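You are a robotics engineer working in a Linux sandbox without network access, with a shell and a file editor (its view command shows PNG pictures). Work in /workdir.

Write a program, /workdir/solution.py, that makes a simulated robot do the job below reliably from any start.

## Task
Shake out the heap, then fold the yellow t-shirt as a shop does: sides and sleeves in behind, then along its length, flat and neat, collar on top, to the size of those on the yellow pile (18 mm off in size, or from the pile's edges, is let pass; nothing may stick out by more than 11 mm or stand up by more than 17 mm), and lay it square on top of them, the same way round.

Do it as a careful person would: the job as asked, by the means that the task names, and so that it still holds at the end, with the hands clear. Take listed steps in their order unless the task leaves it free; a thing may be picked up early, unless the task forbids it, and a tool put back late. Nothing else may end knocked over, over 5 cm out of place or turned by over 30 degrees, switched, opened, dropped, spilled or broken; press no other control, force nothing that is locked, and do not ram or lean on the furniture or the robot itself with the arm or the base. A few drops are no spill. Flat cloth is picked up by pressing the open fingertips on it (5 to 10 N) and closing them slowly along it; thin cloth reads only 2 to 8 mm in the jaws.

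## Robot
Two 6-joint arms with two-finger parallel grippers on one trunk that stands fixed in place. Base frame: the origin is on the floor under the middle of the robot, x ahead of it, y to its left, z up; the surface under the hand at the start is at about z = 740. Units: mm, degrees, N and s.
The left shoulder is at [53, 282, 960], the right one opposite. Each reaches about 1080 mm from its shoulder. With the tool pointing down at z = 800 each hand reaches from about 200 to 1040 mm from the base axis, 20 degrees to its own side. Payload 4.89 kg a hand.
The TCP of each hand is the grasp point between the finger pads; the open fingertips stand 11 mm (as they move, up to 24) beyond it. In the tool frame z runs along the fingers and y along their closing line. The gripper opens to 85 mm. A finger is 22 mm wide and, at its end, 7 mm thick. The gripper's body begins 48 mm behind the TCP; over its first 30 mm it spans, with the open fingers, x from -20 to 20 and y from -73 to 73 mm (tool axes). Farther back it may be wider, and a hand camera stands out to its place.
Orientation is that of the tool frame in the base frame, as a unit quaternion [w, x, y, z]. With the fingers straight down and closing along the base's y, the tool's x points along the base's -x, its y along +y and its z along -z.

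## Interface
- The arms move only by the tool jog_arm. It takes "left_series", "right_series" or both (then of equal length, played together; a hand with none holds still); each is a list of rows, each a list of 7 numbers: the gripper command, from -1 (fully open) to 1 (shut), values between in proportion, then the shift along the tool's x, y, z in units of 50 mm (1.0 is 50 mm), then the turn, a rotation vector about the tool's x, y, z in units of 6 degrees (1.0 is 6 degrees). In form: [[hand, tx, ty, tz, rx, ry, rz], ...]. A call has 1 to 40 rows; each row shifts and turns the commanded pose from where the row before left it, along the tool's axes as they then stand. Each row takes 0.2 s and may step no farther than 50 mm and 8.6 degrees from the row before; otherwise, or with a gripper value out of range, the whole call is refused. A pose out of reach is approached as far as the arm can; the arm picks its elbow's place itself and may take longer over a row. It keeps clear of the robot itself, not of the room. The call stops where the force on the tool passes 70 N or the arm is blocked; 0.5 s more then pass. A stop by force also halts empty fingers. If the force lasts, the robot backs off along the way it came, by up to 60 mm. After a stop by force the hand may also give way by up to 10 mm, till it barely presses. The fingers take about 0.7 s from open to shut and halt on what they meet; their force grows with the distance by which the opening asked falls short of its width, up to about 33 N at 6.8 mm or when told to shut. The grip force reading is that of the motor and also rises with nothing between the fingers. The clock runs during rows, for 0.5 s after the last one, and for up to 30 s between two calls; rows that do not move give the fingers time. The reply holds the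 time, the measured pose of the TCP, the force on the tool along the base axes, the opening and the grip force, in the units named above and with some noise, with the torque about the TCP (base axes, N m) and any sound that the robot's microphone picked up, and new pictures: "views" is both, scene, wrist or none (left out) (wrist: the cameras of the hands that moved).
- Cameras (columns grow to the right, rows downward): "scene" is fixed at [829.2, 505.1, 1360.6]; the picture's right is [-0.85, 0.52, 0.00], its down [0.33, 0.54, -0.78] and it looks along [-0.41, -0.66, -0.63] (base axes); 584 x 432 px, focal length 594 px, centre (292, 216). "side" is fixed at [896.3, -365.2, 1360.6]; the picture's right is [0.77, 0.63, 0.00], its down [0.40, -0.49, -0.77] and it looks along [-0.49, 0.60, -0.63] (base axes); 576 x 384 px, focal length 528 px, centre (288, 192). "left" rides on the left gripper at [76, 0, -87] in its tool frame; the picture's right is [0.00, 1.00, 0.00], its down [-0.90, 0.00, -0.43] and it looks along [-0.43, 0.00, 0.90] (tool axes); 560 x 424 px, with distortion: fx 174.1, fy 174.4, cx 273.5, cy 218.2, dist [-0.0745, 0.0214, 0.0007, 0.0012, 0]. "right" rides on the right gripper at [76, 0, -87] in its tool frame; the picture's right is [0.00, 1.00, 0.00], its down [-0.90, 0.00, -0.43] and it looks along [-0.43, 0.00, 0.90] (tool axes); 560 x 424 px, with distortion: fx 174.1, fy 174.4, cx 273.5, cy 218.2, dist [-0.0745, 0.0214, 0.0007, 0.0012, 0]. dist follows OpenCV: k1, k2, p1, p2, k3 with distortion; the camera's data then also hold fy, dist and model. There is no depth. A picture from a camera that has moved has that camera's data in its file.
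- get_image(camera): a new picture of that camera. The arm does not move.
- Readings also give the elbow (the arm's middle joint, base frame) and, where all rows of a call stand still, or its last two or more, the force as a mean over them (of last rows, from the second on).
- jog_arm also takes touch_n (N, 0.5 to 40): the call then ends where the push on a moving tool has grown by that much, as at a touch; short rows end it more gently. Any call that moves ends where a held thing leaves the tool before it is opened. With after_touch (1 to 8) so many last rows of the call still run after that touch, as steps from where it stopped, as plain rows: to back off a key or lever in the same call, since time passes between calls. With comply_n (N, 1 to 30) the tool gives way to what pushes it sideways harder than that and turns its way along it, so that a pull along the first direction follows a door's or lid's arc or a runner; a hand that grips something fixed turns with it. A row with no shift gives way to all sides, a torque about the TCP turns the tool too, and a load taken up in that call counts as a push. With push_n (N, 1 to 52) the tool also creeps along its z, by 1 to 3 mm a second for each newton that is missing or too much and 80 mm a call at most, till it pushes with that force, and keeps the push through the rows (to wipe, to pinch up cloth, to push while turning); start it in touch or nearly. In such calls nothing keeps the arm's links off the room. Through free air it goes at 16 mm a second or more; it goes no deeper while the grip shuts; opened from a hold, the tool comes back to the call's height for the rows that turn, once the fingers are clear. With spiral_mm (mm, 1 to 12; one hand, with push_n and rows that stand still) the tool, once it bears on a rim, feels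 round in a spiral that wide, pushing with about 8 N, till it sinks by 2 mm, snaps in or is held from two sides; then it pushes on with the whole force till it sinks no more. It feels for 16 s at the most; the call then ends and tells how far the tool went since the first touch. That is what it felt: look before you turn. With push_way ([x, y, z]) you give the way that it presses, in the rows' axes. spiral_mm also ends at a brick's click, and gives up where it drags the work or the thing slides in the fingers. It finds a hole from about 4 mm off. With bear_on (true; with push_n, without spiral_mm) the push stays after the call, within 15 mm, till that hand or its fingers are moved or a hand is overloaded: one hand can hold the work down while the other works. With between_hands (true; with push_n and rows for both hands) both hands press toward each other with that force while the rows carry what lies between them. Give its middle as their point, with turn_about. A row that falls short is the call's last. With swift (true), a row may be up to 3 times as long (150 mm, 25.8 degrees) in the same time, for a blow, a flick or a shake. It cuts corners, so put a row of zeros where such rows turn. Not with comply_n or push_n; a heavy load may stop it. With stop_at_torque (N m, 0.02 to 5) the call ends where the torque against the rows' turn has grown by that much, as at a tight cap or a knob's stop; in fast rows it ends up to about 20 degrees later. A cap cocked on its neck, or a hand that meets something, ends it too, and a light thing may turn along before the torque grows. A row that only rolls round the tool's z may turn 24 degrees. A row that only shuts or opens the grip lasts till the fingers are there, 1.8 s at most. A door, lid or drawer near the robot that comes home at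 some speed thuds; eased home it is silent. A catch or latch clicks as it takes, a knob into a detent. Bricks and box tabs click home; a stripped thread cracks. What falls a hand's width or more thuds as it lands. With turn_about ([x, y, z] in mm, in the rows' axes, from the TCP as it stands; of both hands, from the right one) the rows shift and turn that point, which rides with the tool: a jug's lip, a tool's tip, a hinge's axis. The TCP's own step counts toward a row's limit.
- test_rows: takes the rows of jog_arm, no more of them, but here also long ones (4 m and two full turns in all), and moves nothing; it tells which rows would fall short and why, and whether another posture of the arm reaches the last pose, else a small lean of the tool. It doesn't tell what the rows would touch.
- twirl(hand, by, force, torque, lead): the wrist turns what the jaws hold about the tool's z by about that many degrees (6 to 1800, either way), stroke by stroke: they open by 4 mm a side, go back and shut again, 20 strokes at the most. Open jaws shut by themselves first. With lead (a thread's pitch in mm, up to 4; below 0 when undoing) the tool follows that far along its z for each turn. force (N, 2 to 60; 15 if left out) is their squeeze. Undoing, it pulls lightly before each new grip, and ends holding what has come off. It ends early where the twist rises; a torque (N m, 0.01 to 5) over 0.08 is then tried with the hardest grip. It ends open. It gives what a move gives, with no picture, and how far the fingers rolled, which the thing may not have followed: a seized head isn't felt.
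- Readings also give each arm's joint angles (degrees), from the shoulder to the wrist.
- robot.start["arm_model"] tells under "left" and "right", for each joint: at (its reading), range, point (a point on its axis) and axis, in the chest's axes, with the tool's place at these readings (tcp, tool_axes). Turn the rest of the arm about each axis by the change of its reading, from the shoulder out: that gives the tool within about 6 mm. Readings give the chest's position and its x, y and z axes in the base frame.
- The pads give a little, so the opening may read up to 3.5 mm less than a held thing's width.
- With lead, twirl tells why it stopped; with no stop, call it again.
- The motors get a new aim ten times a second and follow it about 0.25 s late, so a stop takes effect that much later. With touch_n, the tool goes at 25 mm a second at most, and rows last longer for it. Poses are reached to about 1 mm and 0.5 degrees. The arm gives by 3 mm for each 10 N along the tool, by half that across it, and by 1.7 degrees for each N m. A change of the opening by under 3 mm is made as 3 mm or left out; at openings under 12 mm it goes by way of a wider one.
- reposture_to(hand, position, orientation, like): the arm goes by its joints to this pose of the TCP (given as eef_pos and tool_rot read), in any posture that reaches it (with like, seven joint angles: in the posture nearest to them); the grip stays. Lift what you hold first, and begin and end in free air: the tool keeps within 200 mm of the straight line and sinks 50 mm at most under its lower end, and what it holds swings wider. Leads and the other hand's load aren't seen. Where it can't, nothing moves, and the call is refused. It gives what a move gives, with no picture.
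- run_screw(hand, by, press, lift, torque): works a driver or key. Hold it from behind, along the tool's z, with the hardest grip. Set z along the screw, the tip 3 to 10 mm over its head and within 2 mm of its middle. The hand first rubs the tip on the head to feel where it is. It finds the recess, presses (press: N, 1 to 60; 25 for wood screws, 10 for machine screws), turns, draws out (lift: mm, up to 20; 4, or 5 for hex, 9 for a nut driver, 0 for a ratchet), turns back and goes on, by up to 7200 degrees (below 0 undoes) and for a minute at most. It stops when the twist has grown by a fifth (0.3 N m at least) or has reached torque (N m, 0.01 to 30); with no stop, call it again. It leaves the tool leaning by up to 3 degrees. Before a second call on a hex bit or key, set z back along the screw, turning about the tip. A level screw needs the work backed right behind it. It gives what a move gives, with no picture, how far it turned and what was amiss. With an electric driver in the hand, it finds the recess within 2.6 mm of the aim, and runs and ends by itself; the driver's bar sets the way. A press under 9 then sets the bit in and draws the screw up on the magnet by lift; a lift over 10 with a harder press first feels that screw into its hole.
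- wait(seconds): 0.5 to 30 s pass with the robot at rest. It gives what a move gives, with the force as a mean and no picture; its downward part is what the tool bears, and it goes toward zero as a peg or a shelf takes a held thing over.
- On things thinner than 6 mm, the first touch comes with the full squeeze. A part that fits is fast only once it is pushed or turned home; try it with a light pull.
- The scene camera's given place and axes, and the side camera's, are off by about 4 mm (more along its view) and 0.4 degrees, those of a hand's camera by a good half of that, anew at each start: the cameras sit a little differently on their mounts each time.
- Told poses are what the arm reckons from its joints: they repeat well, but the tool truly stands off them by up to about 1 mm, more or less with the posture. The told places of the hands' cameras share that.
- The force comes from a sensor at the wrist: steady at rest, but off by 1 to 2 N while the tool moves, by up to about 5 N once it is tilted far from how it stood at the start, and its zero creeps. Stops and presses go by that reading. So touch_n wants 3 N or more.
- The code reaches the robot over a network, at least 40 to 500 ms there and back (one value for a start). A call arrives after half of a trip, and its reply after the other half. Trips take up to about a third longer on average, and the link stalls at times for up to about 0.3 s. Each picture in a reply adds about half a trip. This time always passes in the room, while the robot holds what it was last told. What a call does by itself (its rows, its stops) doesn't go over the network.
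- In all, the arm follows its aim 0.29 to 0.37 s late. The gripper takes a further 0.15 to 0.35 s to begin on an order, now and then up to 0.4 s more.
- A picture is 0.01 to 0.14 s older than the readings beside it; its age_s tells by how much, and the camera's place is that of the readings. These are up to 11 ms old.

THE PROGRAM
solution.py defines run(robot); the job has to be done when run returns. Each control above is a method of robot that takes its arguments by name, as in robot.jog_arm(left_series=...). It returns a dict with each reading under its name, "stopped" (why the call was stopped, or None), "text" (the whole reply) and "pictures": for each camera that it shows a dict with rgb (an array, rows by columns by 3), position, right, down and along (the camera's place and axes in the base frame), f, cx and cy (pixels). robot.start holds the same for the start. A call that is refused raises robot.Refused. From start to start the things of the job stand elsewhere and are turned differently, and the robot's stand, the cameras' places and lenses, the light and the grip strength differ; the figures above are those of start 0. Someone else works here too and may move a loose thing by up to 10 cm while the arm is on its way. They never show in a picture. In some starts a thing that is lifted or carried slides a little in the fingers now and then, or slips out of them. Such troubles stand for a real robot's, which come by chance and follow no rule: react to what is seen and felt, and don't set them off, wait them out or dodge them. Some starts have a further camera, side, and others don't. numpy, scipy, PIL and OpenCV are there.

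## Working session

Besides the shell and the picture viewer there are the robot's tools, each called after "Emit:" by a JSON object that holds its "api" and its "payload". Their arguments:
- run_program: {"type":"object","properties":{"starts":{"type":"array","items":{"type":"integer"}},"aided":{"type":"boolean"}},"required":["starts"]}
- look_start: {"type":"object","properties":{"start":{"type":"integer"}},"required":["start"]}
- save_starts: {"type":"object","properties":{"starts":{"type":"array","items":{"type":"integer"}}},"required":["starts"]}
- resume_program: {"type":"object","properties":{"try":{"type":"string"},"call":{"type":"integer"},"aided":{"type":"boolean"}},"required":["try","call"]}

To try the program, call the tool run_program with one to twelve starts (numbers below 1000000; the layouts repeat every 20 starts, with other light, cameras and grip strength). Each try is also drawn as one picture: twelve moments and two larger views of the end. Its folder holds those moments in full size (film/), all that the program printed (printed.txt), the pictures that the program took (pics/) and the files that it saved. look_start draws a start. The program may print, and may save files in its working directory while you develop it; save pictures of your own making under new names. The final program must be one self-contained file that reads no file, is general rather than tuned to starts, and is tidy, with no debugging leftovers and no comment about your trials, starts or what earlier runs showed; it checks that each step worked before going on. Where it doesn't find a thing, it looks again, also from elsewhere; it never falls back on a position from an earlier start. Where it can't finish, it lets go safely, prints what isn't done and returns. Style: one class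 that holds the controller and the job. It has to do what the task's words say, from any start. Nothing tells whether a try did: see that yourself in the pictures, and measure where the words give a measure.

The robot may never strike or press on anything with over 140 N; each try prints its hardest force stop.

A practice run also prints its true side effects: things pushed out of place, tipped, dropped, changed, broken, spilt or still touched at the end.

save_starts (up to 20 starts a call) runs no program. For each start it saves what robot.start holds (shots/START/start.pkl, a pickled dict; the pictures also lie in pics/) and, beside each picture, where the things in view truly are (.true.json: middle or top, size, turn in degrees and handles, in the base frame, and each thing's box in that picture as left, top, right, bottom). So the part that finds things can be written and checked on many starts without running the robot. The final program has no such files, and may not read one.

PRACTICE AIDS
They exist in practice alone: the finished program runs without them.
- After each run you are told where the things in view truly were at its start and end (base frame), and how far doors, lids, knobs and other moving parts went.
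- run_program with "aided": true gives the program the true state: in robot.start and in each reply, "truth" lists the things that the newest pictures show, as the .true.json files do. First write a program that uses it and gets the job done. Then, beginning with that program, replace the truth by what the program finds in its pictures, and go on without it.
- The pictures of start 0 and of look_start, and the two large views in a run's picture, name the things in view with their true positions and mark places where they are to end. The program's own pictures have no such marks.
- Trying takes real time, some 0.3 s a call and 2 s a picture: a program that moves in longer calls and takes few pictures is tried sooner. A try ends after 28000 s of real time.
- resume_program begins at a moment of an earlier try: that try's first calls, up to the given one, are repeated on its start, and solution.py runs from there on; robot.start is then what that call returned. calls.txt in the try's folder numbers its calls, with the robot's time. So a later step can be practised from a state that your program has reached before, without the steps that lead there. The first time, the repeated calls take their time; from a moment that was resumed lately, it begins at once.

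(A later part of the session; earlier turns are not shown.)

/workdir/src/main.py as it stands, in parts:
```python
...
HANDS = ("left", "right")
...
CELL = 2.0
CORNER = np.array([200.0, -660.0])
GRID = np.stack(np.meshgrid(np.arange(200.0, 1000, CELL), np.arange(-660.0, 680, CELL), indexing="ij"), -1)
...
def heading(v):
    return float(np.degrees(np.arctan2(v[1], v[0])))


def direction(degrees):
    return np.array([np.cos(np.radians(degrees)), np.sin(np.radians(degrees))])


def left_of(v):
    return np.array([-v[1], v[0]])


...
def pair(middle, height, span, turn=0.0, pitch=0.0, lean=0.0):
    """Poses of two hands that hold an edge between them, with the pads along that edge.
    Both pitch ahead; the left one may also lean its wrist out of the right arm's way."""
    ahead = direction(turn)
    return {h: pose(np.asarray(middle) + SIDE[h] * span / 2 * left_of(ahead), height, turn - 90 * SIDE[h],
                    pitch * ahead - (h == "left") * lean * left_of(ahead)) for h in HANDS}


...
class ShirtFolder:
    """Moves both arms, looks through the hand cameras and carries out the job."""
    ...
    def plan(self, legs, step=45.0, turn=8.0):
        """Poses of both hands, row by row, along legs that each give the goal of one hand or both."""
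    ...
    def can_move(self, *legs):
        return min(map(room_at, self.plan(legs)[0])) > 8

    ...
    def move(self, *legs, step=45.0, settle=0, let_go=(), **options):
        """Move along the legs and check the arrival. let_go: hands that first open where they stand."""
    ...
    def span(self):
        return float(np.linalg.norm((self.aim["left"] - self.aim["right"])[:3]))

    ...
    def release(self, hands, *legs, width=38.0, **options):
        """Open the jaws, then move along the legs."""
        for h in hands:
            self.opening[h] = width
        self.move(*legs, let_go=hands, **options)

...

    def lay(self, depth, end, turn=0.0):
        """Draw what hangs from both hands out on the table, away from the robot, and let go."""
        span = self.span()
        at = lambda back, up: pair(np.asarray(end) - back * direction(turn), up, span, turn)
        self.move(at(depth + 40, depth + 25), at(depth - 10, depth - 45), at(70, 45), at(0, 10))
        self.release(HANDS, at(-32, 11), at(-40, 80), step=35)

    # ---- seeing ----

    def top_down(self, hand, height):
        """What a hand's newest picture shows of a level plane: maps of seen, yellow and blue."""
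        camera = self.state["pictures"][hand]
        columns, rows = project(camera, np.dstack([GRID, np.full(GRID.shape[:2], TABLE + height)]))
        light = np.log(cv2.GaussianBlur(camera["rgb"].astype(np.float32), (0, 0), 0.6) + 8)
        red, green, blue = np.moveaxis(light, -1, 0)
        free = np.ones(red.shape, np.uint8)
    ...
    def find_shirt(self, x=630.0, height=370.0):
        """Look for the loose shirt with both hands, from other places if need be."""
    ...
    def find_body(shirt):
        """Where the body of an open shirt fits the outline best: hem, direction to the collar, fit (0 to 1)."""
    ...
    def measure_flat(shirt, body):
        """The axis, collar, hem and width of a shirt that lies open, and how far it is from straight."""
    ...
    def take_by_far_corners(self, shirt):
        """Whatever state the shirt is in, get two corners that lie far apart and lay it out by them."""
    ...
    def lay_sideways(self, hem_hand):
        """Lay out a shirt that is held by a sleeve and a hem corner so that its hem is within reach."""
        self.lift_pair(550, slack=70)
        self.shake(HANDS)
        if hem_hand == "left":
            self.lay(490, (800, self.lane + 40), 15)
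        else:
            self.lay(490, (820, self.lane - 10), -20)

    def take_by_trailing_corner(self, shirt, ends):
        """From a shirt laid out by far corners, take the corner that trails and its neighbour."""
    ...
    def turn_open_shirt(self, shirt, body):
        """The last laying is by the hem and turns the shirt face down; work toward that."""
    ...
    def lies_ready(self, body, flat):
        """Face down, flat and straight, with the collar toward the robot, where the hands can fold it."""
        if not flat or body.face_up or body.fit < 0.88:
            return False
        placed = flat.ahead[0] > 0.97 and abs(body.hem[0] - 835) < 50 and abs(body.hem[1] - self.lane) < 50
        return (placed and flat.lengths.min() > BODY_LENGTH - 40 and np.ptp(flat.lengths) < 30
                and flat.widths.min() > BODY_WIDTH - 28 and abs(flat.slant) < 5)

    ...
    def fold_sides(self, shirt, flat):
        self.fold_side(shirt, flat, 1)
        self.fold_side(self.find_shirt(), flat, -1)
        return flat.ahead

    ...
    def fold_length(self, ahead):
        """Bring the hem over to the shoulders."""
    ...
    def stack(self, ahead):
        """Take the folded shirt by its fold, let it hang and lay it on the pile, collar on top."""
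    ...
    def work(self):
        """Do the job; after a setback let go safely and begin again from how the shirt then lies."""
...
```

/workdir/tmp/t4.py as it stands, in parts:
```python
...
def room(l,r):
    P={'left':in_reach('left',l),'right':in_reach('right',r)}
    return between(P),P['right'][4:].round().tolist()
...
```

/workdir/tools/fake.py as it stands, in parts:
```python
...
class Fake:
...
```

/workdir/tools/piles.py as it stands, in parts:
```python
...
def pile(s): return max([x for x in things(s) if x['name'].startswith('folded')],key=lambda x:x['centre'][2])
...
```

```bash
cd /workdir && cat tools/dry.py tools/fake.py tools/off.py tools/seq.py tools/show.py tools/piles.py; ls runs | tail -30; ls dev
```

```text
import sys,time; sys.path.insert(0,'/workdir/tools')
from fake import *
import main as M
from main import *
HALF=np.array([(177,0),(177,280),(205,270),(260,350),(150,435),(60,482),(0,468)],float)
def poly(P,blue=False):
    m=np.zeros(GRID.shape[:2],np.uint8); cv2.fillPoly(m,[np.rint((np.array(P,float)-CORNER)[:,::-1]/CELL).astype(np.int32)],1); m=m>0
    return SimpleNamespace(mask=m,points=GRID[m],blue=m&blue)
def flat(hem,turn,blue=False,half=HALF):
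    P=np.r_[half,half[::-1]*[-1,1]]; up=direction(turn)
    return poly(np.array(hem)+P[:,1:]*up+P[:,:1]*left_of(up),blue)
f=ShirtFolder(Fake(10)); 
om=ShirtFolder.move
def mv(self,*legs,**k):
    path,_=self.plan(legs); r=min(map(room_at,path))
    if r<12: print('  room %.0f'%r,[ {h:p.round().tolist() for h,p in l.items()} for l in legs][-1])
    om(self,*legs,**k)
ShirtFolder.move=mv
ShirtFolder.look=lambda self,goals,height=6,via=(): (self.move(*via,goals),[])[1]
cur=[None]
ShirtFolder.shirt_in=lambda self,v: cur[0]
def step(name,fn):
    t=f.robot.t; c=time.process_time(); print('==',name)
    try: r=fn()
    except RuntimeError as e: print('  ERR',e); r=None
    print('   %.0f s, cpu %.1f'%(f.robot.t-t,time.process_time()-c)); f.holding=set(); return r
if __name__=='__main__':
  for lane in (185,230):
    f.lane=lane
    heap=poly([(511,206),(571,55),(718,72),(637,240)]); cur[0]=poly([(380,130),(880,100),(600,250)]); f.find_shirt()
    ends=step('far',lambda:f.take_by_far_corners(heap))
    for s in (1,-1):
        cur[0]=poly([(780,lane+260),(780,lane-260),(440,lane+s*90)]); f.find_shirt()
        step('side %d'%s,lambda:f.take_by_side(cur[0],[np.array([770,lane+250]),np.array([770,lane-250])]))
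    for hem,turn in (((660,lane+165),-90),((660,lane-165),90),((835,lane),180)):
        for blue in (False,True):
            cur[0]=flat(hem,turn,blue); f.find_shirt(); b=f.find_body(cur[0]); print(round(b.fit,2),b.hem.round(),heading(b.up),b.face_up,f.lies_ready(cur[0],b))
            step(f'hem {turn} {blue}',lambda:f.take_by_hem(cur[0],b))
    f.pile=SimpleNamespace(middle=np.array([598,-388.]),turn=-12,length=244,width=215)
    cur[0]=flat((835,lane),180); f.find_shirt(); step('sides',lambda:f.fold_sides(cur[0],f.find_body(cur[0])))
    cur[0]=poly([(355,lane-107),(835,lane-107),(835,lane+107),(355,lane+107)]); step('length',lambda:f.fold_length(direction(0)))
    cur[0]=poly([(355,lane-107),(600,lane-107),(600,lane+107),(355,lane+107)])
    from piles import pile
    for s in (16,0,1,2,4,8,11,19):
        p=pile(s); f.pile.middle=np.array(p['centre'][:2]); f.pile.turn=p['yaw']+90
        step('stack %d'%s,lambda:f.stack(direction(0)))
"""Kinematic stand-in for the robot: checks rows, reach and joint limits, draws a given outline."""
import sys,pickle; sys.path.insert(0,'/workdir/tools'); sys.path.insert(0,'/workdir/src')
import numpy as np, kin
from scipy.spatial.transform import Rotation as Rot
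class Fake:
    class Refused(Exception): pass
    def __init__(s,start=0,verbose=True):
        s.start=pickle.load(open(f'/workdir/shots/{start}/start.pkl','rb')); s.st=dict(s.start); s.t=0; s.verbose=verbose
        s.q={h:np.array(s.start[h+'_joint angles'])[kin.IDX] for h in ('left','right')}
    def jog_arm(s,**k):
        for h in ('left','right'):
            rows=k.get(h+'_series')
            if rows is None: continue
            assert 1<=len(rows)<=40
            p=np.array(s.st[h+'_eef_pos'],float); w,x,y,z=s.st[h+'_tool_rot']; R=Rot.from_quat([x,y,z,w]).as_matrix(); m=3 if k.get('swift') else 1
            worst=0;jump=0
            for r in rows:
                r=np.array(r,float); assert abs(r[0])<=1 and np.linalg.norm(r[1:4])<=m and np.linalg.norm(r[4:])*6<=8.6*m,r
                p=p+R@r[1:4]*50; R=R@Rot.from_rotvec(r[4:]*6,degrees=True).as_matrix()
                q,e=kin.ik(h,p,R,s.q[h]); worst=max(worst,e); jump=max(jump,abs(q-s.q[h]).max()); s.q[h]=q
            if worst>2 or jump>25*m: print('  !!',h,'ik err %.0f jump %.0f'%(worst,jump),p.round(),s.q[h].round())
            x,y,z,w=Rot.from_matrix(R).as_quat(); s.st[h+'_eef_pos']=p.tolist(); s.st[h+'_tool_rot']=[w,x,y,z]
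            s.st[h+'_width']=max(3,(1-rows[-1][0])*42.5); n=len(rows)
        s.t+=n*0.2+1.0; s.st['t']=s.t; s.st['stopped']=None
        return dict(s.st)
"""Offline: run the program's vision on saved pictures."""
import sys,glob,os; sys.path.insert(0,'/workdir/tools'); sys.path.insert(0,'/workdir/src')
import geo, numpy as np, cv2
from main import *
from seq import pairs
def folder(run):
    f=ShirtFolder.__new__(ShirtFolder); f.wood={}; f.tray=np.zeros(GRID.shape[:2],bool); f.lane=200
    l=sorted(glob.glob(f'{run}/pics/*_left.png')); r=sorted(glob.glob(f'{run}/pics/*_right.png'))
    for h,p in (('left',l[1]),('right',r[1])): view(f,p,h,14)
    return f
def view(f,p,h,height=6):
    c=geo.load(p); f.state={'pictures':{h:c}}; return f.top_down(h,height)
def shirt(f,l,r,height=6):
    f.tray[:,:int((-110+660)/2)]=True
    return f.shirt_in([view(f,l,'left',height),view(f,r,'right',height)])
"""usage: seq.py out tile_px first last run...  : one row per run of the top-down two-hand views"""
import sys,glob,os; sys.path.insert(0,'/workdir/tools')
from geo import *
def top(l,r,px,B):
    B=dict(B,res=(B['y1']-B['y0'])/px)
    cl,cr=load(l),load(r); a,b=ortho(cl,z=746,**B),ortho(cr,z=746,**B)
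    mid=int((B['y1']-(cl['position'][1]+cr['position'][1])/2)/B['res']); b[:,:mid]=a[:,:mid]
    return b[:,:,::-1].copy()
def pairs(run):
    return [(l,l.replace('_left','_right')) for l in sorted(glob.glob(f'{run}/pics/*_left.png')) if os.path.exists(l.replace('_left','_right'))][2:]
if __name__=='__main__':
    out,px,first,last=sys.argv[1],int(sys.argv[2]),int(sys.argv[3]),int(sys.argv[4])
    B=dict(x0=310,x1=930,y0=-140,y1=520); rows=[]
    for run in sys.argv[5:]:
        ims=[]
        for l,r in pairs('runs/'+run)[first:last or None]:
            im=top(l,r,px,B); t=run.split('start')[1]+':'+os.path.basename(l)[:3]
            cv2.putText(im,t,(3,14),0,0.45,(0,0,0),3); cv2.putText(im,t,(3,14),0,0.45,(255,255,255),1); ims.append(im)
        if ims: rows.append(np.hstack(ims))
    W=max(r.shape[1] for r in rows)
    cv2.imwrite(out,np.vstack([np.pad(r,((0,2),(0,W-r.shape[1]),(0,0))) for r in rows]))
import sys,glob; sys.path.insert(0,'/workdir/tools')
from geo import *; from mont import mont
# usage: show.py out cols width  items...   item: path or path@ortho[:z]
ims=[];l=[]
B=dict(x0=300,x1=950,y0=-220,y1=520,res=1.0)
for a in sys.argv[4:]:
    if '@' in a:
        f,o=a.split('@'); o=[float(v) for v in o.split(',')] if o else []
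        b=dict(B); z=o[0] if o else 742
        if len(o)>=5: b=dict(x0=o[1],x1=o[2],y0=o[3],y1=o[4],res=(o[4]-o[3])/700)
        ims.append(grid(ortho(load(f),z=z,**b),**b)[:,:,::-1].copy())
    else: f=a; ims.append(cv2.imread(f))
    l.append(f.replace('runs/','').replace('pics/',''))
mont(ims,sys.argv[1],int(sys.argv[2]),int(sys.argv[3]),l)
import sys; sys.path.insert(0,'/workdir/tools')
from kin import *
import json,glob
def things(s):
    allt=[]
    for f in glob.glob(f'/workdir/shots/{s}/pics/*.true.json'):
        t=json.load(open(f)); allt+= t if isinstance(t,list) else t['things']
    return allt
def pile(s): return max([x for x in things(s) if x['name'].startswith('folded')],key=lambda x:x['centre'][2])
if __name__=='__main__':
  for s in range(20):
    p=pile(s); a=np.radians(p['yaw']+90); A=np.array([np.cos(a),np.sin(a)]); B=np.array([-A[1],A[0]])
    q=np.array(p['centre'][:2])+92*A+78*B
    d=q-[60,420]; az=np.degrees(np.arctan2(d[1],d[0]))
    t1=next(t for t in range(0,80,2) if links('left',np.r_[q,815],tool(az,t))[0]<808)
    t2=next((t for t in range(0,80,2) if links('left',np.r_[q,815],tool(np.degrees(a),t))[0]<808),99)
    t3=next((t for t in range(0,80,2) if links('left',np.r_[q,815],tool(np.degrees(a)-90,t))[0]<808),99)
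    print(s,p['centre'],p['yaw']+90,q.round(),round(np.hypot(*d)),'radial tilt',t1,'fwd',t2,'side',t3)
004_start10
004_start16
004_start4
005_start10
006_start10
007_start10
008_start10
009_start10
010_start10
011_start10
012_start10
013_start0
013_start1
013_start2
014_start10
015_start10
016_start10
017_start10
018_start0
018_start1
018_start10
018_start11
018_start2
018_start3
018_start4
018_start5
018_start6
018_start7
018_start8
018_start9
base.py
e1.py
e10.py
e11.py
e12.py
e13.py
e2.py
e3.py
e4.py
e5.py
e6.py
e7.py
e8.py
e9.py
main_v1.py
```

```bash
cd /workdir && cat > src/debug.py <<'EOF'


# ======== development only ========
import time, traceback
T0 = time.time()
LOG = open("log.txt", "w")
def _log(*a):
    print(*a, file=LOG, flush=True)
def _truth(self):
    for t in self.state.get("truth") or []:
        if t["name"] == "yellow t-shirt":
            return {k: t.get(k) for k in ("own_corners", "neck", "top_z", "lies_open")}
def _fmt(v):
    if isinstance(v, SimpleNamespace):
        return {k: _fmt(x) for k, x in vars(v).items() if not (isinstance(x, np.ndarray) and x.size > 12)}
    if isinstance(v, np.ndarray): return v.round(2 if abs(v).max() <= 1 else 0).tolist() if 0 < v.size < 13 else "arr"
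    if isinstance(v, (float, np.floating)): return round(float(v), 2)
    if isinstance(v, (list, tuple)): return [_fmt(x) for x in v]
    if isinstance(v, dict): return {k: _fmt(x) for k, x in v.items()}
    return v if not isinstance(v, np.bool_) else bool(v)
CALLS = [0]
CAP = 420
def _wrap(name, before=True, after=True, truth=False):
    if name not in ShirtFolder.__dict__: return
    f = ShirtFolder.__dict__[name]
    static = isinstance(f, staticmethod)
    g = f.__func__ if static else f
    def w(self, *a, **k):
        if before: _log(f"[t={self.state['t']:.0f} c{CALLS[0]}] > {name}", _fmt([x for x in a if not isinstance(x, SimpleNamespace)]), _fmt(k) or "")
        r = g(*a, **k) if static else g(self, *a, **k)
        if after: _log(f"[t={self.state['t']:.0f} c{CALLS[0]}] < {name}", _fmt(r), *(("w", self.state["left_width"], self.state["right_width"],
                        "aim", _fmt(self.aim["left"][:3]), _fmt(self.aim["right"][:3])) if name in ("pinch", "stretch") else ()), (_truth(self) or "") if truth else "")
        return r
    setattr(ShirtFolder, name, w)
_jog = ShirtFolder.jog
def jog(self, series, **o):
    CALLS[0] += 1
    if self.state["t"] > CAP: raise TimeoutError("dev cap")
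    try:
        _jog(self, series, **o)
    finally:
        if (self.state["stopped"] and "touch_n" not in o) or "out of reach" in self.state["text"]:
            _log("   STOP c%d" % CALLS[0], self.state["stopped"], [l for l in self.state["text"].split("\n") if "reach" in l], self.state["left_wrist_force"], self.state["right_wrist_force"])
ShirtFolder.jog = jog
for n in ("take_by_far_corners", "take_by_trailing_corner", "take_by_side", "take_by_hem", "take_by_shoulders", "lay_sideways",
          "fold_side", "fold_length", "stack", "let_go"):
    _wrap(n, after=False)
for n in ("pinch", "stretch", "find_body", "measure_flat", "measure_pile", "lies_ready"):
    _wrap(n, before=False)
_wrap("find_shirt", before=False, truth=True)

def run(robot):
    f = ShirtFolder(robot)
    try:
        f.work()
    except TimeoutError as e:
        print("CAP", e)
    except Exception:
        traceback.print_exc()
    _log("END t=%.0f" % f.state["t"], _truth(f))
EOF
cat > tools/dry.py <<'EOF'
import sys,time; sys.path.insert(0,'/workdir/tools')
from fake import *
import main as M
from main import *
HALF=np.array([(177,0),(177,280),(205,270),(260,350),(150,435),(60,482),(0,468)],float)
def poly(P,blue=False):
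    m=np.zeros(GRID.shape[:2],np.uint8); cv2.fillPoly(m,[np.rint((np.array(P,float)-CORNER)[:,::-1]/CELL).astype(np.int32)],1); m=m>0
    return SimpleNamespace(mask=m,points=GRID[m],blue=m&blue)
def flat(hem,turn,blue=False,half=HALF):
    P=np.r_[half,half[::-1]*[-1,1]]; up=direction(turn)
    return poly(np.array(hem)+P[:,1:]*up+P[:,:1]*left_of(up),blue)
f=ShirtFolder(Fake(10)); 
om=ShirtFolder.move
def mv(self,*legs,**k):
    path,_=self.plan(legs); r=min(map(room_at,path))
    if r<5: print('  room %.0f'%r,[ {h:p.round().tolist() for h,p in l.items()} for l in legs][-1])
    om(self,*legs,**k)
ShirtFolder.move=mv
for n in ('take_by_hem','take_by_shoulders','take_by_side','lay_sideways'):
    def mk(n,g):
        def w(self,*a,**k):
            r=g(self,*a,**k); print('    ',n,a[-1],'->',r); return r
        return w
    setattr(ShirtFolder,n,mk(n,getattr(ShirtFolder,n)))
ShirtFolder.look=lambda self,goals,height=6,via=(): (self.move(*via,goals),[])[1]
cur=[None]
ShirtFolder.shirt_in=lambda self,v: cur[0]
def step(name,fn):
    t=f.robot.t; c=time.process_time(); print('==',name)
    try: r=fn()
    except RuntimeError as e: print('  ERR',e); r=None
    print('   %.0f s, cpu %.1f'%(f.robot.t-t,time.process_time()-c)); f.holding=set(); return r
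if __name__=='__main__':
  for lane in (185,230):
    f.lane=lane; print('################ lane',lane)
    heap=poly([(511,206),(571,55),(718,72),(637,240)]); cur[0]=poly([(380,130),(880,100),(600,250)]); f.find_shirt()
    ends=step('far',lambda:f.take_by_far_corners(heap))
    for s in (1,-1):
        cur[0]=poly([(780,lane+260),(780,lane-260),(440,lane+s*90)]); f.find_shirt()
        step('trail corner %d'%s,lambda:f.take_by_trailing_corner(cur[0],[np.array([770,lane+250]),np.array([770,lane-250])]))
    for hem,turn in (((600,lane+165+40),-90+15-12),((680,lane-165),90-20+12),((835,lane),180),((370,lane),0)):
        for blue in (False,True):
            cur[0]=flat(hem,turn,blue); f.find_shirt(); b=f.find_body(cur[0]); fl=f.measure_flat(cur[0],b); print(round(b.fit,2),b.hem.round(),heading(b.up),b.face_up,f.lies_ready(b,fl))
            step(f'open {turn} {blue}',lambda:f.turn_open_shirt(cur[0],b))
    f.pile=SimpleNamespace(middle=np.array([598,-388.]),turn=-12,length=244,width=215)
    cur[0]=flat((835,lane),180); f.find_shirt(); step('sides',lambda:f.fold_sides(cur[0],f.measure_flat(cur[0],f.find_body(cur[0]))))
    cur[0]=poly([(355,lane-107),(835,lane-107),(835,lane+107),(355,lane+107)]); f.find_shirt(); step('length',lambda:f.fold_length(direction(0)))
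    cur[0]=poly([(355,lane-107),(600,lane-107),(600,lane+107),(355,lane+107)])
    from piles import pile
    for s in (16,0,1,2,4,8,11,19) if lane==185 else ():
        p=pile(s); f.pile.middle=np.array(p['centre'][:2]); f.pile.turn=p['yaw']+90
        step('stack %d'%s,lambda:f.stack(direction(0)))
EOF
timeout 550 python3 tools/dry.py 2>&1 | cut -c1-190
```

```text
################ lane 185
== far
   64 s, cpu 1.4
== trail corner 1
     lay_sideways left -> None
   24 s, cpu 0.5
== trail corner -1
  room -15 {'left': [890.0, 367.0, 10.0, -110.0, 0.0, -0.0], 'right': [750.0, -17.0, 10.0, 70.0, 0.0, -0.0]}
     lay_sideways right -> None
   24 s, cpu 0.4
1.0 [600. 392.] -87.0 False False
== open -87 False
     take_by_shoulders True -> True
   24 s, cpu 0.5
1.0 [600. 392.] -87.0 True False
== open -87 True
     take_by_hem True -> True
   20 s, cpu 0.4
1.0 [676.  19.] 81.0 False False
== open 82 False
     take_by_shoulders True -> False
  room -14 {'left': [890.0, 366.0, 10.0, -110.0, 0.0, -0.0], 'right': [750.0, -16.0, 10.0, 70.0, 0.0, -0.0]}
     lay_sideways right -> None
     take_by_side True -> True
   22 s, cpu 0.4
1.0 [676.  19.] 81.0 True False
== open 82 True
     take_by_hem True -> True
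   20 s, cpu 0.4
1.0 [837. 185.] 180.0 False True
== open 180 False
     take_by_shoulders True -> True
   21 s, cpu 0.4
1.0 [837. 185.] 180.0 True False
== open 180 True
     take_by_hem True -> False
     take_by_shoulders False -> False
     lay_sideways left -> None
     take_by_side False -> True
   24 s, cpu 0.5
1.0 [368. 185.] 0.0 False False
== open 0 False
     take_by_shoulders True -> False
  room -14 {'left': [890.0, 366.0, 10.0, -110.0, 0.0, -0.0], 'right': [750.0, -16.0, 10.0, 70.0, 0.0, -0.0]}
     lay_sideways right -> None
     take_by_side True -> True
   24 s, cpu 0.4
1.0 [368. 185.] 0.0 True False
== open 0 True
     take_by_hem True -> True
   17 s, cpu 0.3
== sides
  room -6 {'left': [809.0, 349.0, 8.0, 0.0, 0.0, 0.0], 'right': [487.0, 425.0, 8.0, 0.0, 15.0, 0.0]}
   28 s, cpu 0.5
== length
   15 s, cpu 0.3
== stack 16
   24 s, cpu 0.5
== stack 0
   24 s, cpu 0.5
== stack 1
   24 s, cpu 0.5
== stack 2
   24 s, cpu 0.4
== stack 4
   24 s, cpu 0.5
== stack 8
   24 s, cpu 0.4
== stack 11
  room -1 {'left': [290.0, -294.0, 150.0, -74.0, 7.0, -24.0], 'right': [334.0, -449.0, 150.0, 106.0, 0.0, 0.0]}
   24 s, cpu 0.6
== stack 19
   25 s, cpu 0.5
################ lane 230
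== far
   65 s, cpu 1.4
== trail corner 1
     lay_sideways left -> None
   24 s, cpu 0.5
== trail corner -1
  room -60 {'left': [890.0, 412.0, 10.0, -110.0, 0.0, -0.0], 'right': [750.0, 28.0, 10.0, 70.0, 0.0, -0.0]}
  ERR there is no room for the next move
   16 s, cpu 0.4
1.0 [600. 436.] -87.0 False False
== open -87 False
     take_by_shoulders True -> True
   24 s, cpu 0.6
1.0 [600. 436.] -87.0 True False
== open -87 True
     take_by_hem True -> True
   20 s, cpu 0.5
1.0 [676.  64.] 81.0 False False
== open 82 False
     take_by_shoulders True -> False
  room -59 {'left': [890.0, 411.0, 10.0, -110.0, 0.0, -0.0], 'right': [750.0, 29.0, 10.0, 70.0, 0.0, -0.0]}
  ERR there is no room for the next move
   14 s, cpu 0.4
1.0 [676.  64.] 81.0 True False
== open 82 True
     take_by_hem True -> True
   20 s, cpu 0.6
1.0 [837. 230.] 180.0 False True
== open 180 False
     take_by_shoulders True -> True
   21 s, cpu 0.5
1.0 [837. 230.] 180.0 True False
== open 180 True
     take_by_hem True -> False
     take_by_shoulders False -> False
     lay_sideways left -> None
     take_by_side False -> True
   24 s, cpu 0.5
1.0 [368. 230.] 0.0 False False
== open 0 False
     take_by_shoulders True -> False
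  !! left ik err 3 jump 8 [716. 465. 772.] [ -16.   39.   96.  135.   90. -175.]
  !! left ik err 3 jump 0 [716. 465. 772.] [ -16.   39.   96.  135.   90. -175.]
  !! left ik err 3 jump 7 [ 500.  399. 1314.] [ -15.   -4.   68.   64.   90. -105.]
  room -59 {'left': [890.0, 411.0, 10.0, -110.0, 0.0, -0.0], 'right': [750.0, 29.0, 10.0, 70.0, 0.0, -0.0]}
  ERR there is no room for the next move
   17 s, cpu 0.5
1.0 [368. 230.] 0.0 True False
== open 0 True
     take_by_hem True -> True
   17 s, cpu 0.3
== sides
  room -3 {'left': [809.0, 219.0, 120.0, 0.0, 0.0, -50.0], 'right': [486.0, 305.0, 120.0, 0.0, 0.0, -20.0]}
   28 s, cpu 0.6
== length
   15 s, cpu 0.3
```

```bash
cd /workdir && python3 - <<'EOF'
s=open('src/main.py').read()
old=s[s.index('    def lay(self, depth, end, turn=0.0):'):s.index('    # ---- seeing ----')]
new='''    def lay(self, depth, end, turn=0.0):
        """Draw what hangs from both hands out on the table, away from the robot, and let go.
        It is laid less turned than asked where the arms have no room."""
        steps = ((depth + 40, depth + 25), (depth - 10, depth - 45), (70, 45), (0, 10), (-32, 11), (-40, 80))
        for share in (1.0, 0.75, 0.5, 0.25, 0.0):
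            legs = [pair(np.asarray(end) - back * direction(share * turn), up, self.span(), share * turn)
                    for back, up in steps]
            if self.can_move(*legs):
                break
        self.move(*legs[:4])
        self.release(HANDS, *legs[4:], step=35)

'''
s=s.replace(old,new)
s=s.replace("self.lay(490, (820, self.lane - 10), -20)","self.lay(490, (820, self.lane - 220 + self.span() / 2), -20)")
open('src/main.py','w').write(s)
d=open('src/debug.py').read()
d=d.replace("    f = ShirtFolder(robot)\n","    f = ShirtFolder(robot)\n    variant = int(round(robot.start['left_eef_pos'][0] * 10)) % 2\n    _log('variant', variant)\n    ShirtFolder.wants_shake = lambda self, body: bool(variant) or body.fit < 0.85\n")
open('src/debug.py','w').write(d)
EOF
timeout 550 python3 tools/dry.py 2>&1 | cut -c1-190 | grep -B2 -A1 -E "room|ERR|!!"; cat src/main.py src/debug.py > solution.py
```

```text
   17 s, cpu 0.4
== sides
  room -6 {'left': [809.0, 349.0, 8.0, 0.0, 0.0, 0.0], 'right': [487.0, 425.0, 8.0, 0.0, 15.0, 0.0]}
   28 s, cpu 0.6
--
   24 s, cpu 0.5
== stack 11
  room -1 {'left': [290.0, -294.0, 150.0, -74.0, 7.0, -24.0], 'right': [334.0, -449.0, 150.0, 106.0, 0.0, 0.0]}
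   24 s, cpu 0.7
--
== open 0 False
     take_by_shoulders True -> False
  !! left ik err 3 jump 8 [716. 465. 772.] [ -16.   39.   96.  135.   90. -175.]
  !! left ik err 3 jump 0 [716. 465. 772.] [ -16.   39.   96.  135.   90. -175.]
  !! left ik err 3 jump 7 [ 500.  399. 1314.] [ -15.   -4.   68.   64.   90. -105.]
     lay_sideways right -> None
--
   17 s, cpu 0.4
== sides
  room -3 {'left': [809.0, 219.0, 120.0, 0.0, 0.0, -50.0], 'right': [486.0, 305.0, 120.0, 0.0, 0.0, -20.0]}
   28 s, cpu 0.6
```

Emit:
{"api": "run_program", "payload": {"starts": [8,9,10,11,12,13,14,15,16,17,18,19], "aided": true}}

```text
start 8: the program ran to its end; ended at 420 s after 117 calls; force stops 0; side effects: none; picture: runs/019_start8/film.png
truly, at the start (base frame, mm): yellow t-shirt middle [559.0, 40.0, 775.0], its own corners (two of the hem, then the upper outer ends) [[640.0, 35.0, 742.0], [564.0, 17.0, 741.0], [542.0, 138.0, 741.0], [620.0, -33.0, 744.0]], the middle of its top edge [468.0, 93.0, 741.0], 17% lying open; folded yellow t-shirt middle [561.0, -363.0, 775.0], turned -65.0 degrees; folded yellow t-shirt middle [568.0, -355.0, 754.0], turned -68.0 degrees; t-shirt tray middle [565.0, -358.0, 746.0], turned -66.0 degrees
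truly, at the end (base frame, mm): yellow t-shirt middle [522.0, 180.0, 755.0], its own corners (two of the hem, then the upper outer ends) [[413.0, 195.0, 759.0], [447.0, 122.0, 759.0], [494.0, 174.0, 750.0], [520.0, 244.0, 750.0]], the middle of its top edge [400.0, 177.0, 742.0], 25% lying open
Setback: a move ended early (out of reach).
Setback while letting go: a move ended early (out of reach).
CAP dev cap

start 9: the program ran to its end; ended at 421 s after 104 calls; force stops 0; side effects: free tee is still touched; picture: runs/019_start9/film.png
truly, at the start (base frame, mm): yellow t-shirt middle [527.0, 60.0, 775.0], its own corners (two of the hem, then the upper outer ends) [[446.0, 65.0, 742.0], [522.0, 83.0, 741.0], [544.0, -38.0, 741.0], [466.0, 133.0, 744.0]], the middle of its top edge [618.0, 7.0, 741.0], 17% lying open; folded yellow t-shirt middle [512.0, -320.0, 775.0], turned -102.0 degrees; folded yellow t-shirt middle [522.0, -323.0, 754.0], turned -104.0 degrees; t-shirt tray middle [518.0, -319.0, 746.0], turned -103.0 degrees
truly, at the end (base frame, mm): yellow t-shirt middle [665.0, 180.0, 750.0], its own corners (two of the hem, then the upper outer ends) [[782.0, 465.0, 747.0], [575.0, 243.0, 757.0], [782.0, -104.0, 815.0], [437.0, 301.0, 744.0]], the middle of its top edge [544.0, 31.0, 742.0], 70% lying open; folded yellow t-shirt middle [522.0, -323.0, 754.0], turned -104.0 degrees; folded yellow t-shirt middle [512.0, -320.0, 775.0], turned -102.0 degrees; t-shirt tray middle [518.0, -319.0, 746.0], turned -103.0 degrees
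Setback: a move ended early (out of reach).
CAP dev cap

start 10: the program ran to its end; ended at 256 s after 71 calls; force stops 0; side effects: none; picture: runs/019_start10/film.png
truly, at the start (base frame, mm): yellow t-shirt middle [609.0, 40.0, 775.0], its own corners (two of the hem, then the upper outer ends) [[690.0, 35.0, 742.0], [614.0, 17.0, 741.0], [592.0, 138.0, 741.0], [670.0, -33.0, 744.0]], the middle of its top edge [518.0, 93.0, 741.0], 17% lying open; folded yellow t-shirt middle [588.0, -332.0, 775.0], turned -70.0 degrees; folded yellow t-shirt middle [597.0, -321.0, 754.0], turned -72.0 degrees; t-shirt tray middle [592.0, -328.0, 746.0], turned -71.0 degrees
truly, at the end (base frame, mm): yellow t-shirt middle [578.0, -341.0, 802.0], its own corners (two of the hem, then the upper outer ends) [[667.0, -246.0, 789.0], [696.0, -368.0, 787.0], [639.0, -334.0, 812.0], [594.0, -329.0, 808.0]], the middle of its top edge [691.0, -302.0, 787.0], 26% lying open; folded yellow t-shirt middle [586.0, -333.0, 775.0], turned -70.0 degrees; folded yellow t-shirt middle [595.0, -321.0, 754.0], turned -72.0 degrees; t-shirt tray middle [592.0, -328.0, 746.0], turned -71.0 degrees

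start 11: the program ran to its end; ended at 420 s after 107 calls; force stops 0; side effects: free tee is still touched; picture: runs/019_start11/film.png
truly, at the start (base frame, mm): yellow t-shirt middle [459.0, 40.0, 775.0], its own corners (two of the hem, then the upper outer ends) [[540.0, 35.0, 742.0], [464.0, 17.0, 741.0], [442.0, 138.0, 741.0], [520.0, -33.0, 744.0]], the middle of its top edge [368.0, 93.0, 741.0], 17% lying open; folded yellow t-shirt middle [436.0, -336.0, 775.0], turned -74.0 degrees; folded yellow t-shirt middle [445.0, -323.0, 754.0], turned -77.0 degrees; t-shirt tray middle [440.0, -332.0, 746.0], turned -76.0 degrees
truly, at the end (base frame, mm): yellow t-shirt middle [504.0, 181.0, 1039.0], its own corners (two of the hem, then the upper outer ends) [[500.0, 354.0, 1268.0], [492.0, 12.0, 1266.0], [480.0, -1.0, 886.0], [496.0, 382.0, 896.0]], the middle of its top edge [489.0, 174.0, 819.0], 11% lying open
Setback: a move ended early (out of reach).
Setback while letting go: a move ended early (out of reach).
CAP dev cap

start 12: the program ran to its end; ended at 425 s after 112 calls; force stops 0; side effects: free tee is still touched; picture: runs/019_start12/film.png
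truly, at the start (base frame, mm): yellow t-shirt middle [509.0, 40.0, 775.0], its own corners (two of the hem, then the upper outer ends) [[590.0, 35.0, 742.0], [514.0, 17.0, 741.0], [492.0, 138.0, 741.0], [570.0, -33.0, 744.0]], the middle of its top edge [418.0, 93.0, 741.0], 17% lying open; folded yellow t-shirt middle [509.0, -353.0, 775.0], turned -77.0 degrees; folded yellow t-shirt middle [519.0, -341.0, 754.0], turned -80.0 degrees; t-shirt tray middle [513.0, -349.0, 746.0], turned -78.0 degrees
truly, at the end (base frame, mm): yellow t-shirt middle [685.0, 191.0, 750.0], its own corners (two of the hem, then the upper outer ends) [[573.0, -41.0, 743.0], [808.0, 12.0, 752.0], [726.0, 303.0, 741.0], [452.0, 201.0, 749.0]], the middle of its top edge [658.0, 367.0, 749.0], 70% lying open
CAP dev cap

start 13: the program ran to its end; ended at 292 s after 79 calls; force stops 0; side effects: none; picture: runs/019_start13/film.png
truly, at the start (base frame, mm): yellow t-shirt middle [559.0, 140.0, 775.0], its own corners (two of the hem, then the upper outer ends) [[640.0, 135.0, 742.0], [564.0, 117.0, 741.0], [542.0, 238.0, 741.0], [620.0, 67.0, 744.0]], the middle of its top edge [468.0, 193.0, 741.0], 17% lying open; folded yellow t-shirt middle [562.0, -200.0, 775.0], turned -98.0 degrees; folded yellow t-shirt middle [571.0, -204.0, 754.0], turned -101.0 degrees; t-shirt tray middle [567.0, -198.0, 746.0], turned -99.0 degrees
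truly, at the end (base frame, mm): yellow t-shirt middle [549.0, -195.0, 801.0], its own corners (two of the hem, then the upper outer ends) [[667.0, -154.0, 788.0], [608.0, -254.0, 805.0], [562.0, -171.0, 797.0], [539.0, -214.0, 798.0]], the middle of its top edge [673.0, -225.0, 787.0], 28% lying open; folded yellow t-shirt middle [559.0, -199.0, 775.0], turned -97.0 degrees; folded yellow t-shirt middle [568.0, -203.0, 754.0], turned -100.0 degrees; t-shirt tray middle [567.0, -198.0, 746.0], turned -99.0 degrees

start 14: the program ran to its end; ended at 421 s after 103 calls; force stops 0; side effects: free tee is still touched; picture: runs/019_start14/film.png
truly, at the start (base frame, mm): yellow t-shirt middle [559.0, 140.0, 775.0], its own corners (two of the hem, then the upper outer ends) [[640.0, 135.0, 742.0], [564.0, 117.0, 741.0], [542.0, 238.0, 741.0], [620.0, 67.0, 744.0]], the middle of its top edge [468.0, 193.0, 741.0], 17% lying open; folded yellow t-shirt middle [555.0, -209.0, 775.0], turned -113.0 degrees; folded yellow t-shirt middle [565.0, -206.0, 754.0], turned -115.0 degrees; t-shirt tray middle [561.0, -209.0, 746.0], turned -114.0 degrees
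truly, at the end (base frame, mm): yellow t-shirt middle [743.0, 21.0, 756.0], its own corners (two of the hem, then the upper outer ends) [[510.0, 63.0, 758.0], [574.0, 114.0, 742.0], [759.0, 21.0, 784.0], [667.0, 77.0, 774.0]], the middle of its top edge [904.0, -47.0, 772.0], 29% lying open; folded yellow t-shirt middle [565.0, -206.0, 754.0], turned -115.0 degrees; t-shirt tray middle [561.0, -209.0, 746.0], turned -114.0 degrees; folded yellow t-shirt middle [555.0, -209.0, 775.0], turned -113.0 degrees
Setback: a move ended early (out of reach).
CAP dev cap

start 15: the program ran to its end; ended at 243 s after 70 calls; force stops 0; side effects: none; picture: runs/019_start15/film.png
truly, at the start (base frame, mm): yellow t-shirt middle [459.0, 90.0, 775.0], its own corners (two of the hem, then the upper outer ends) [[540.0, 85.0, 742.0], [464.0, 67.0, 741.0], [442.0, 188.0, 741.0], [520.0, 17.0, 744.0]], the middle of its top edge [368.0, 143.0, 741.0], 17% lying open; folded yellow t-shirt middle [457.0, -290.0, 775.0], turned -88.0 degrees; folded yellow t-shirt middle [466.0, -285.0, 754.0], turned -91.0 degrees; t-shirt tray middle [462.0, -287.0, 746.0], turned -90.0 degrees
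truly, at the end (base frame, mm): yellow t-shirt middle [439.0, -292.0, 801.0], its own corners (two of the hem, then the upper outer ends) [[544.0, -234.0, 790.0], [549.0, -362.0, 794.0], [426.0, -284.0, 790.0], [448.0, -313.0, 799.0]], the middle of its top edge [559.0, -288.0, 788.0], 26% lying open; folded yellow t-shirt middle [455.0, -291.0, 775.0], turned -88.0 degrees; folded yellow t-shirt middle [464.0, -286.0, 754.0], turned -91.0 degrees; t-shirt tray middle [462.0, -287.0, 746.0], turned -90.0 degrees

start 16: the program ran to its end; ended at 427 s after 111 calls; force stops 0; side effects: free tee is still touched; picture: runs/019_start16/film.png
truly, at the start (base frame, mm): yellow t-shirt middle [627.0, 60.0, 775.0], its own corners (two of the hem, then the upper outer ends) [[546.0, 65.0, 742.0], [622.0, 83.0, 741.0], [644.0, -38.0, 741.0], [566.0, 133.0, 744.0]], the middle of its top edge [718.0, 7.0, 741.0], 17% lying open; folded yellow t-shirt middle [598.0, -388.0, 775.0], turned -102.0 degrees; folded yellow t-shirt middle [608.0, -391.0, 754.0], turned -105.0 degrees; t-shirt tray middle [604.0, -387.0, 746.0], turned -103.0 degrees
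truly, at the end (base frame, mm): yellow t-shirt middle [596.0, 148.0, 754.0], its own corners (two of the hem, then the upper outer ends) [[605.0, 74.0, 755.0], [855.0, 132.0, 755.0], [524.0, 159.0, 767.0], [401.0, 250.0, 746.0]], the middle of its top edge [420.0, 117.0, 772.0], 37% lying open
CAP dev cap

start 17: the program ran to its end; ended at 218 s after 60 calls; force stops 0; side effects: none; picture: runs/019_start17/film.png
truly, at the start (base frame, mm): yellow t-shirt middle [459.0, 90.0, 775.0], its own corners (two of the hem, then the upper outer ends) [[540.0, 85.0, 742.0], [464.0, 67.0, 741.0], [442.0, 188.0, 741.0], [520.0, 17.0, 744.0]], the middle of its top edge [368.0, 143.0, 741.0], 17% lying open; folded yellow t-shirt middle [465.0, -268.0, 775.0], turned -83.0 degrees; folded yellow t-shirt middle [477.0, -258.0, 754.0], turned -85.0 degrees; t-shirt tray middle [470.0, -265.0, 746.0], turned -84.0 degrees
truly, at the end (base frame, mm): yellow t-shirt middle [444.0, -273.0, 801.0], its own corners (two of the hem, then the upper outer ends) [[544.0, -227.0, 797.0], [539.0, -329.0, 807.0], [437.0, -247.0, 803.0], [470.0, -309.0, 806.0]], the middle of its top edge [569.0, -258.0, 791.0], 25% lying open; folded yellow t-shirt middle [463.0, -268.0, 775.0], turned -82.0 degrees; folded yellow t-shirt middle [474.0, -257.0, 754.0], turned -85.0 degrees; t-shirt tray middle [470.0, -265.0, 746.0], turned -84.0 degrees

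start 18: the program ran to its end; ended at 423 s after 104 calls; force stops 0; side effects: free tee is still touched; picture: runs/019_start18/film.png
truly, at the start (base frame, mm): yellow t-shirt middle [527.0, 160.0, 775.0], its own corners (two of the hem, then the upper outer ends) [[446.0, 165.0, 742.0], [522.0, 183.0, 741.0], [544.0, 62.0, 741.0], [466.0, 233.0, 744.0]], the middle of its top edge [618.0, 107.0, 741.0], 17% lying open; folded yellow t-shirt middle [517.0, -237.0, 775.0], turned -80.0 degrees; folded yellow t-shirt middle [528.0, -224.0, 754.0], turned -82.0 degrees; t-shirt tray middle [522.0, -233.0, 746.0], turned -81.0 degrees
truly, at the end (base frame, mm): yellow t-shirt middle [592.0, 179.0, 747.0], its own corners (two of the hem, then the upper outer ends) [[852.0, 327.0, 752.0], [817.0, 77.0, 744.0], [457.0, -32.0, 754.0], [524.0, 378.0, 741.0]], the middle of its top edge [371.0, 202.0, 742.0], 83% lying open; folded yellow t-shirt middle [528.0, -224.0, 754.0], turned -82.0 degrees; t-shirt tray middle [522.0, -233.0, 746.0], turned -81.0 degrees; folded yellow t-shirt middle [517.0, -237.0, 775.0], turned -80.0 degrees
CAP dev cap

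start 19: the program ran to its end; ended at 421 s after 119 calls; force stops 0; side effects: free tee is still touched; picture: runs/019_start19/film.png
truly, at the start (base frame, mm): yellow t-shirt middle [609.0, 40.0, 775.0], its own corners (two of the hem, then the upper outer ends) [[690.0, 35.0, 742.0], [614.0, 17.0, 741.0], [592.0, 138.0, 741.0], [670.0, -33.0, 744.0]], the middle of its top edge [518.0, 93.0, 741.0], 17% lying open; folded yellow t-shirt middle [618.0, -325.0, 775.0], turned -102.0 degrees; folded yellow t-shirt middle [628.0, -328.0, 754.0], turned -104.0 degrees; t-shirt tray middle [624.0, -323.0, 746.0], turned -103.0 degrees
truly, at the end (base frame, mm): yellow t-shirt middle [572.0, 177.0, 750.0], its own corners (two of the hem, then the upper outer ends) [[746.0, 314.0, 753.0], [783.0, 111.0, 745.0], [441.0, 32.0, 759.0], [493.0, 327.0, 741.0]], the middle of its top edge [355.0, 167.0, 743.0], 68% lying open; folded yellow t-shirt middle [618.0, -325.0, 775.0], turned -102.0 degrees; folded yellow t-shirt middle [628.0, -328.0, 754.0], turned -104.0 degrees; t-shirt tray middle [624.0, -323.0, 746.0], turned -103.0 degrees
Setback: a move ended early (out of reach).
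Setback: a move ended early (out of reach).
CAP dev cap
```

```bash
cd /workdir; python3 tools/seq.py tmp/m.png 170 0 12 019_start{8,9,10,11,12,13}; python3 tools/seq.py tmp/m2.png 170 0 12 019_start{14,15,16,17,18,19}; ls runs/019_start8; for s in 8 9 10 11 12 13 14 15 16 17 18 19; do echo "--$s"; grep -E "variant|> take|> fold|STOP|> let_go|> stack" runs/019_start$s/log.txt | sed -E 's/\[t=[0-9]+ c([0-9]+)\] > /\1:/; s/take_by_//; s/\[\[\[.*//; s/\[\]//' | cut -c1-150| tr '\n' ' '; echo; done
```

```text
calls.txt
film
film.png
log.txt
pics
printed.txt
solution.py
--8
variant 1 6:far_corners   27:trailing_corner  36:shoulders [True]  36:side [True]  45:hem [True]  54:fold_side [1]  59:fold_side [-1]     STOP c63 None ['right hand out of reach, approached as far as the arm can: row 4 (row 4: the arm would meet the other arm; short by 23.0 mm and 0.0 63:let_go      STOP c64 None ['right hand out of reach, approached as far as the arm can: row 2 (row 2: the arm would meet the other arm; short by 17.0 mm and 0.0 65:far_corners   86:trailing_corner  95:hem [True]  103:fold_side [1]  108:fold_side [-1]  112:fold_length [[1.0, 0.05]]  117:stack [[1.0, 0.05]]  
--9
variant 0 6:far_corners   27:trailing_corner  36:hem [True]  43:shoulders [True]  52:hem [True]  61:shoulders [True]  70:hem [True]  78:fold_side [1]     STOP c81 None ['left hand out of reach, approached as far as the arm can: row 5 (row 5: the arm would meet the other arm; short by 9.0 mm and 3.0 d 81:let_go   84:far_corners   
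--10
variant 0 6:far_corners   28:trailing_corner  37:hem [True]  45:fold_side [1]  50:fold_side [-1]  54:fold_length [[1.0, 0.05]]  59:stack [[1.0, 0.05]]  
--11
variant 1 6:far_corners   27:shoulders [True]  27:side [True]  36:hem [True]  36:shoulders [False]  36:side [False]  45:hem [True]  52:fold_side [1]  57:fold_side [-1]     STOP c61 None ['right hand out of reach, approached as far as the arm can: row 4 (row 4: the arm would meet the other arm; short by 5.0 mm and 0.0  61:let_go      STOP c62 None ['right hand out of reach, approached as far as the arm can: row 2 (row 2: the arm would meet the other arm; short by 18.0 mm and 0.0 63:far_corners   84:trailing_corner  93:hem [True]  93:shoulders [False]  93:side [False]  102:hem [True]  
--12
variant 0 6:far_corners   27:trailing_corner  36:hem [True]  44:shoulders [True]  52:hem [True]  60:shoulders [True]  69:hem [True]  69:shoulders [False]  69:side [False]  78:hem [True]  78:shoulders [False]  78:side [False]  87:hem [True]  96:shoulders [True]  105:hem [True]  105:shoulders [False]  105:side [False]  
--13
variant 1 6:far_corners   27:trailing_corner  35:hem [True]  35:shoulders [False]  35:side [False]  44:hem [True]  53:fold_side [1]  58:fold_side [-1]     STOP c62 None ['right hand out of reach, approached as far as the arm can: row 5 (row 5: the arm would meet the other arm; short by 14.0 mm and 1.0 62:fold_length [[1.0, 0.04]]  67:stack [[1.0, 0.04]]  
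--14
variant 0 6:far_corners   28:shoulders [True]  28:side [True]  37:shoulders [True]  37:side [True]  45:hem [True]  53:fold_side [1]     STOP c56 None ['right hand out of reach, approached as far as the arm can: row 5 (row 5: the arm would meet the other arm; short by 6.0 mm and 1.0  56:let_go   59:far_corners   80:trailing_corner  89:far_corners   
--15
variant 0 6:far_corners   27:trailing_corner  36:hem [True]  44:fold_side [1]  49:fold_side [-1]  53:fold_length [[1.0, 0.05]]  58:stack [[1.0, 0.05]]  
--16
variant 1 6:far_corners   27:trailing_corner  36:far_corners   57:trailing_corner  66:shoulders [True]  75:hem [True]  75:shoulders [False]  75:side [False]  84:hem [True]  93:shoulders [True]  102:far_corners   
--17
variant 1 6:far_corners   27:hem [True]  34:fold_side [1]  39:fold_side [-1]  43:fold_length [[1.0, 0.03]]  48:stack [[1.0, 0.03]]  
--18
variant 1 6:far_corners   28:trailing_corner  37:far_corners   58:trailing_corner  67:shoulders [True]  76:hem [True]  76:shoulders [False]  76:side [False]  85:hem [True]  85:shoulders [False]  85:side [False]  94:hem [True]  103:shoulders [True]  
--19
variant 0 6:far_corners   27:trailing_corner  36:hem [True]  44:fold_side [1]     STOP c45 None ['left hand out of reach, approached as far as the arm can: row 11 (row 11: the arm would meet the other arm; short by 11.0 mm and 0. 45:let_go   47:fold_side [1]     STOP c50 None ['right hand out of reach, approached as far as the arm can: row 5 (row 5: the arm would meet the other arm; short by 6.0 mm and 1.0  50:let_go   53:far_corners   74:trailing_corner  83:hem [True]  83:shoulders [False]  83:side [False]  92:hem [True]  100:shoulders [True]  109:shoulders [True]  118:far_corners   
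```

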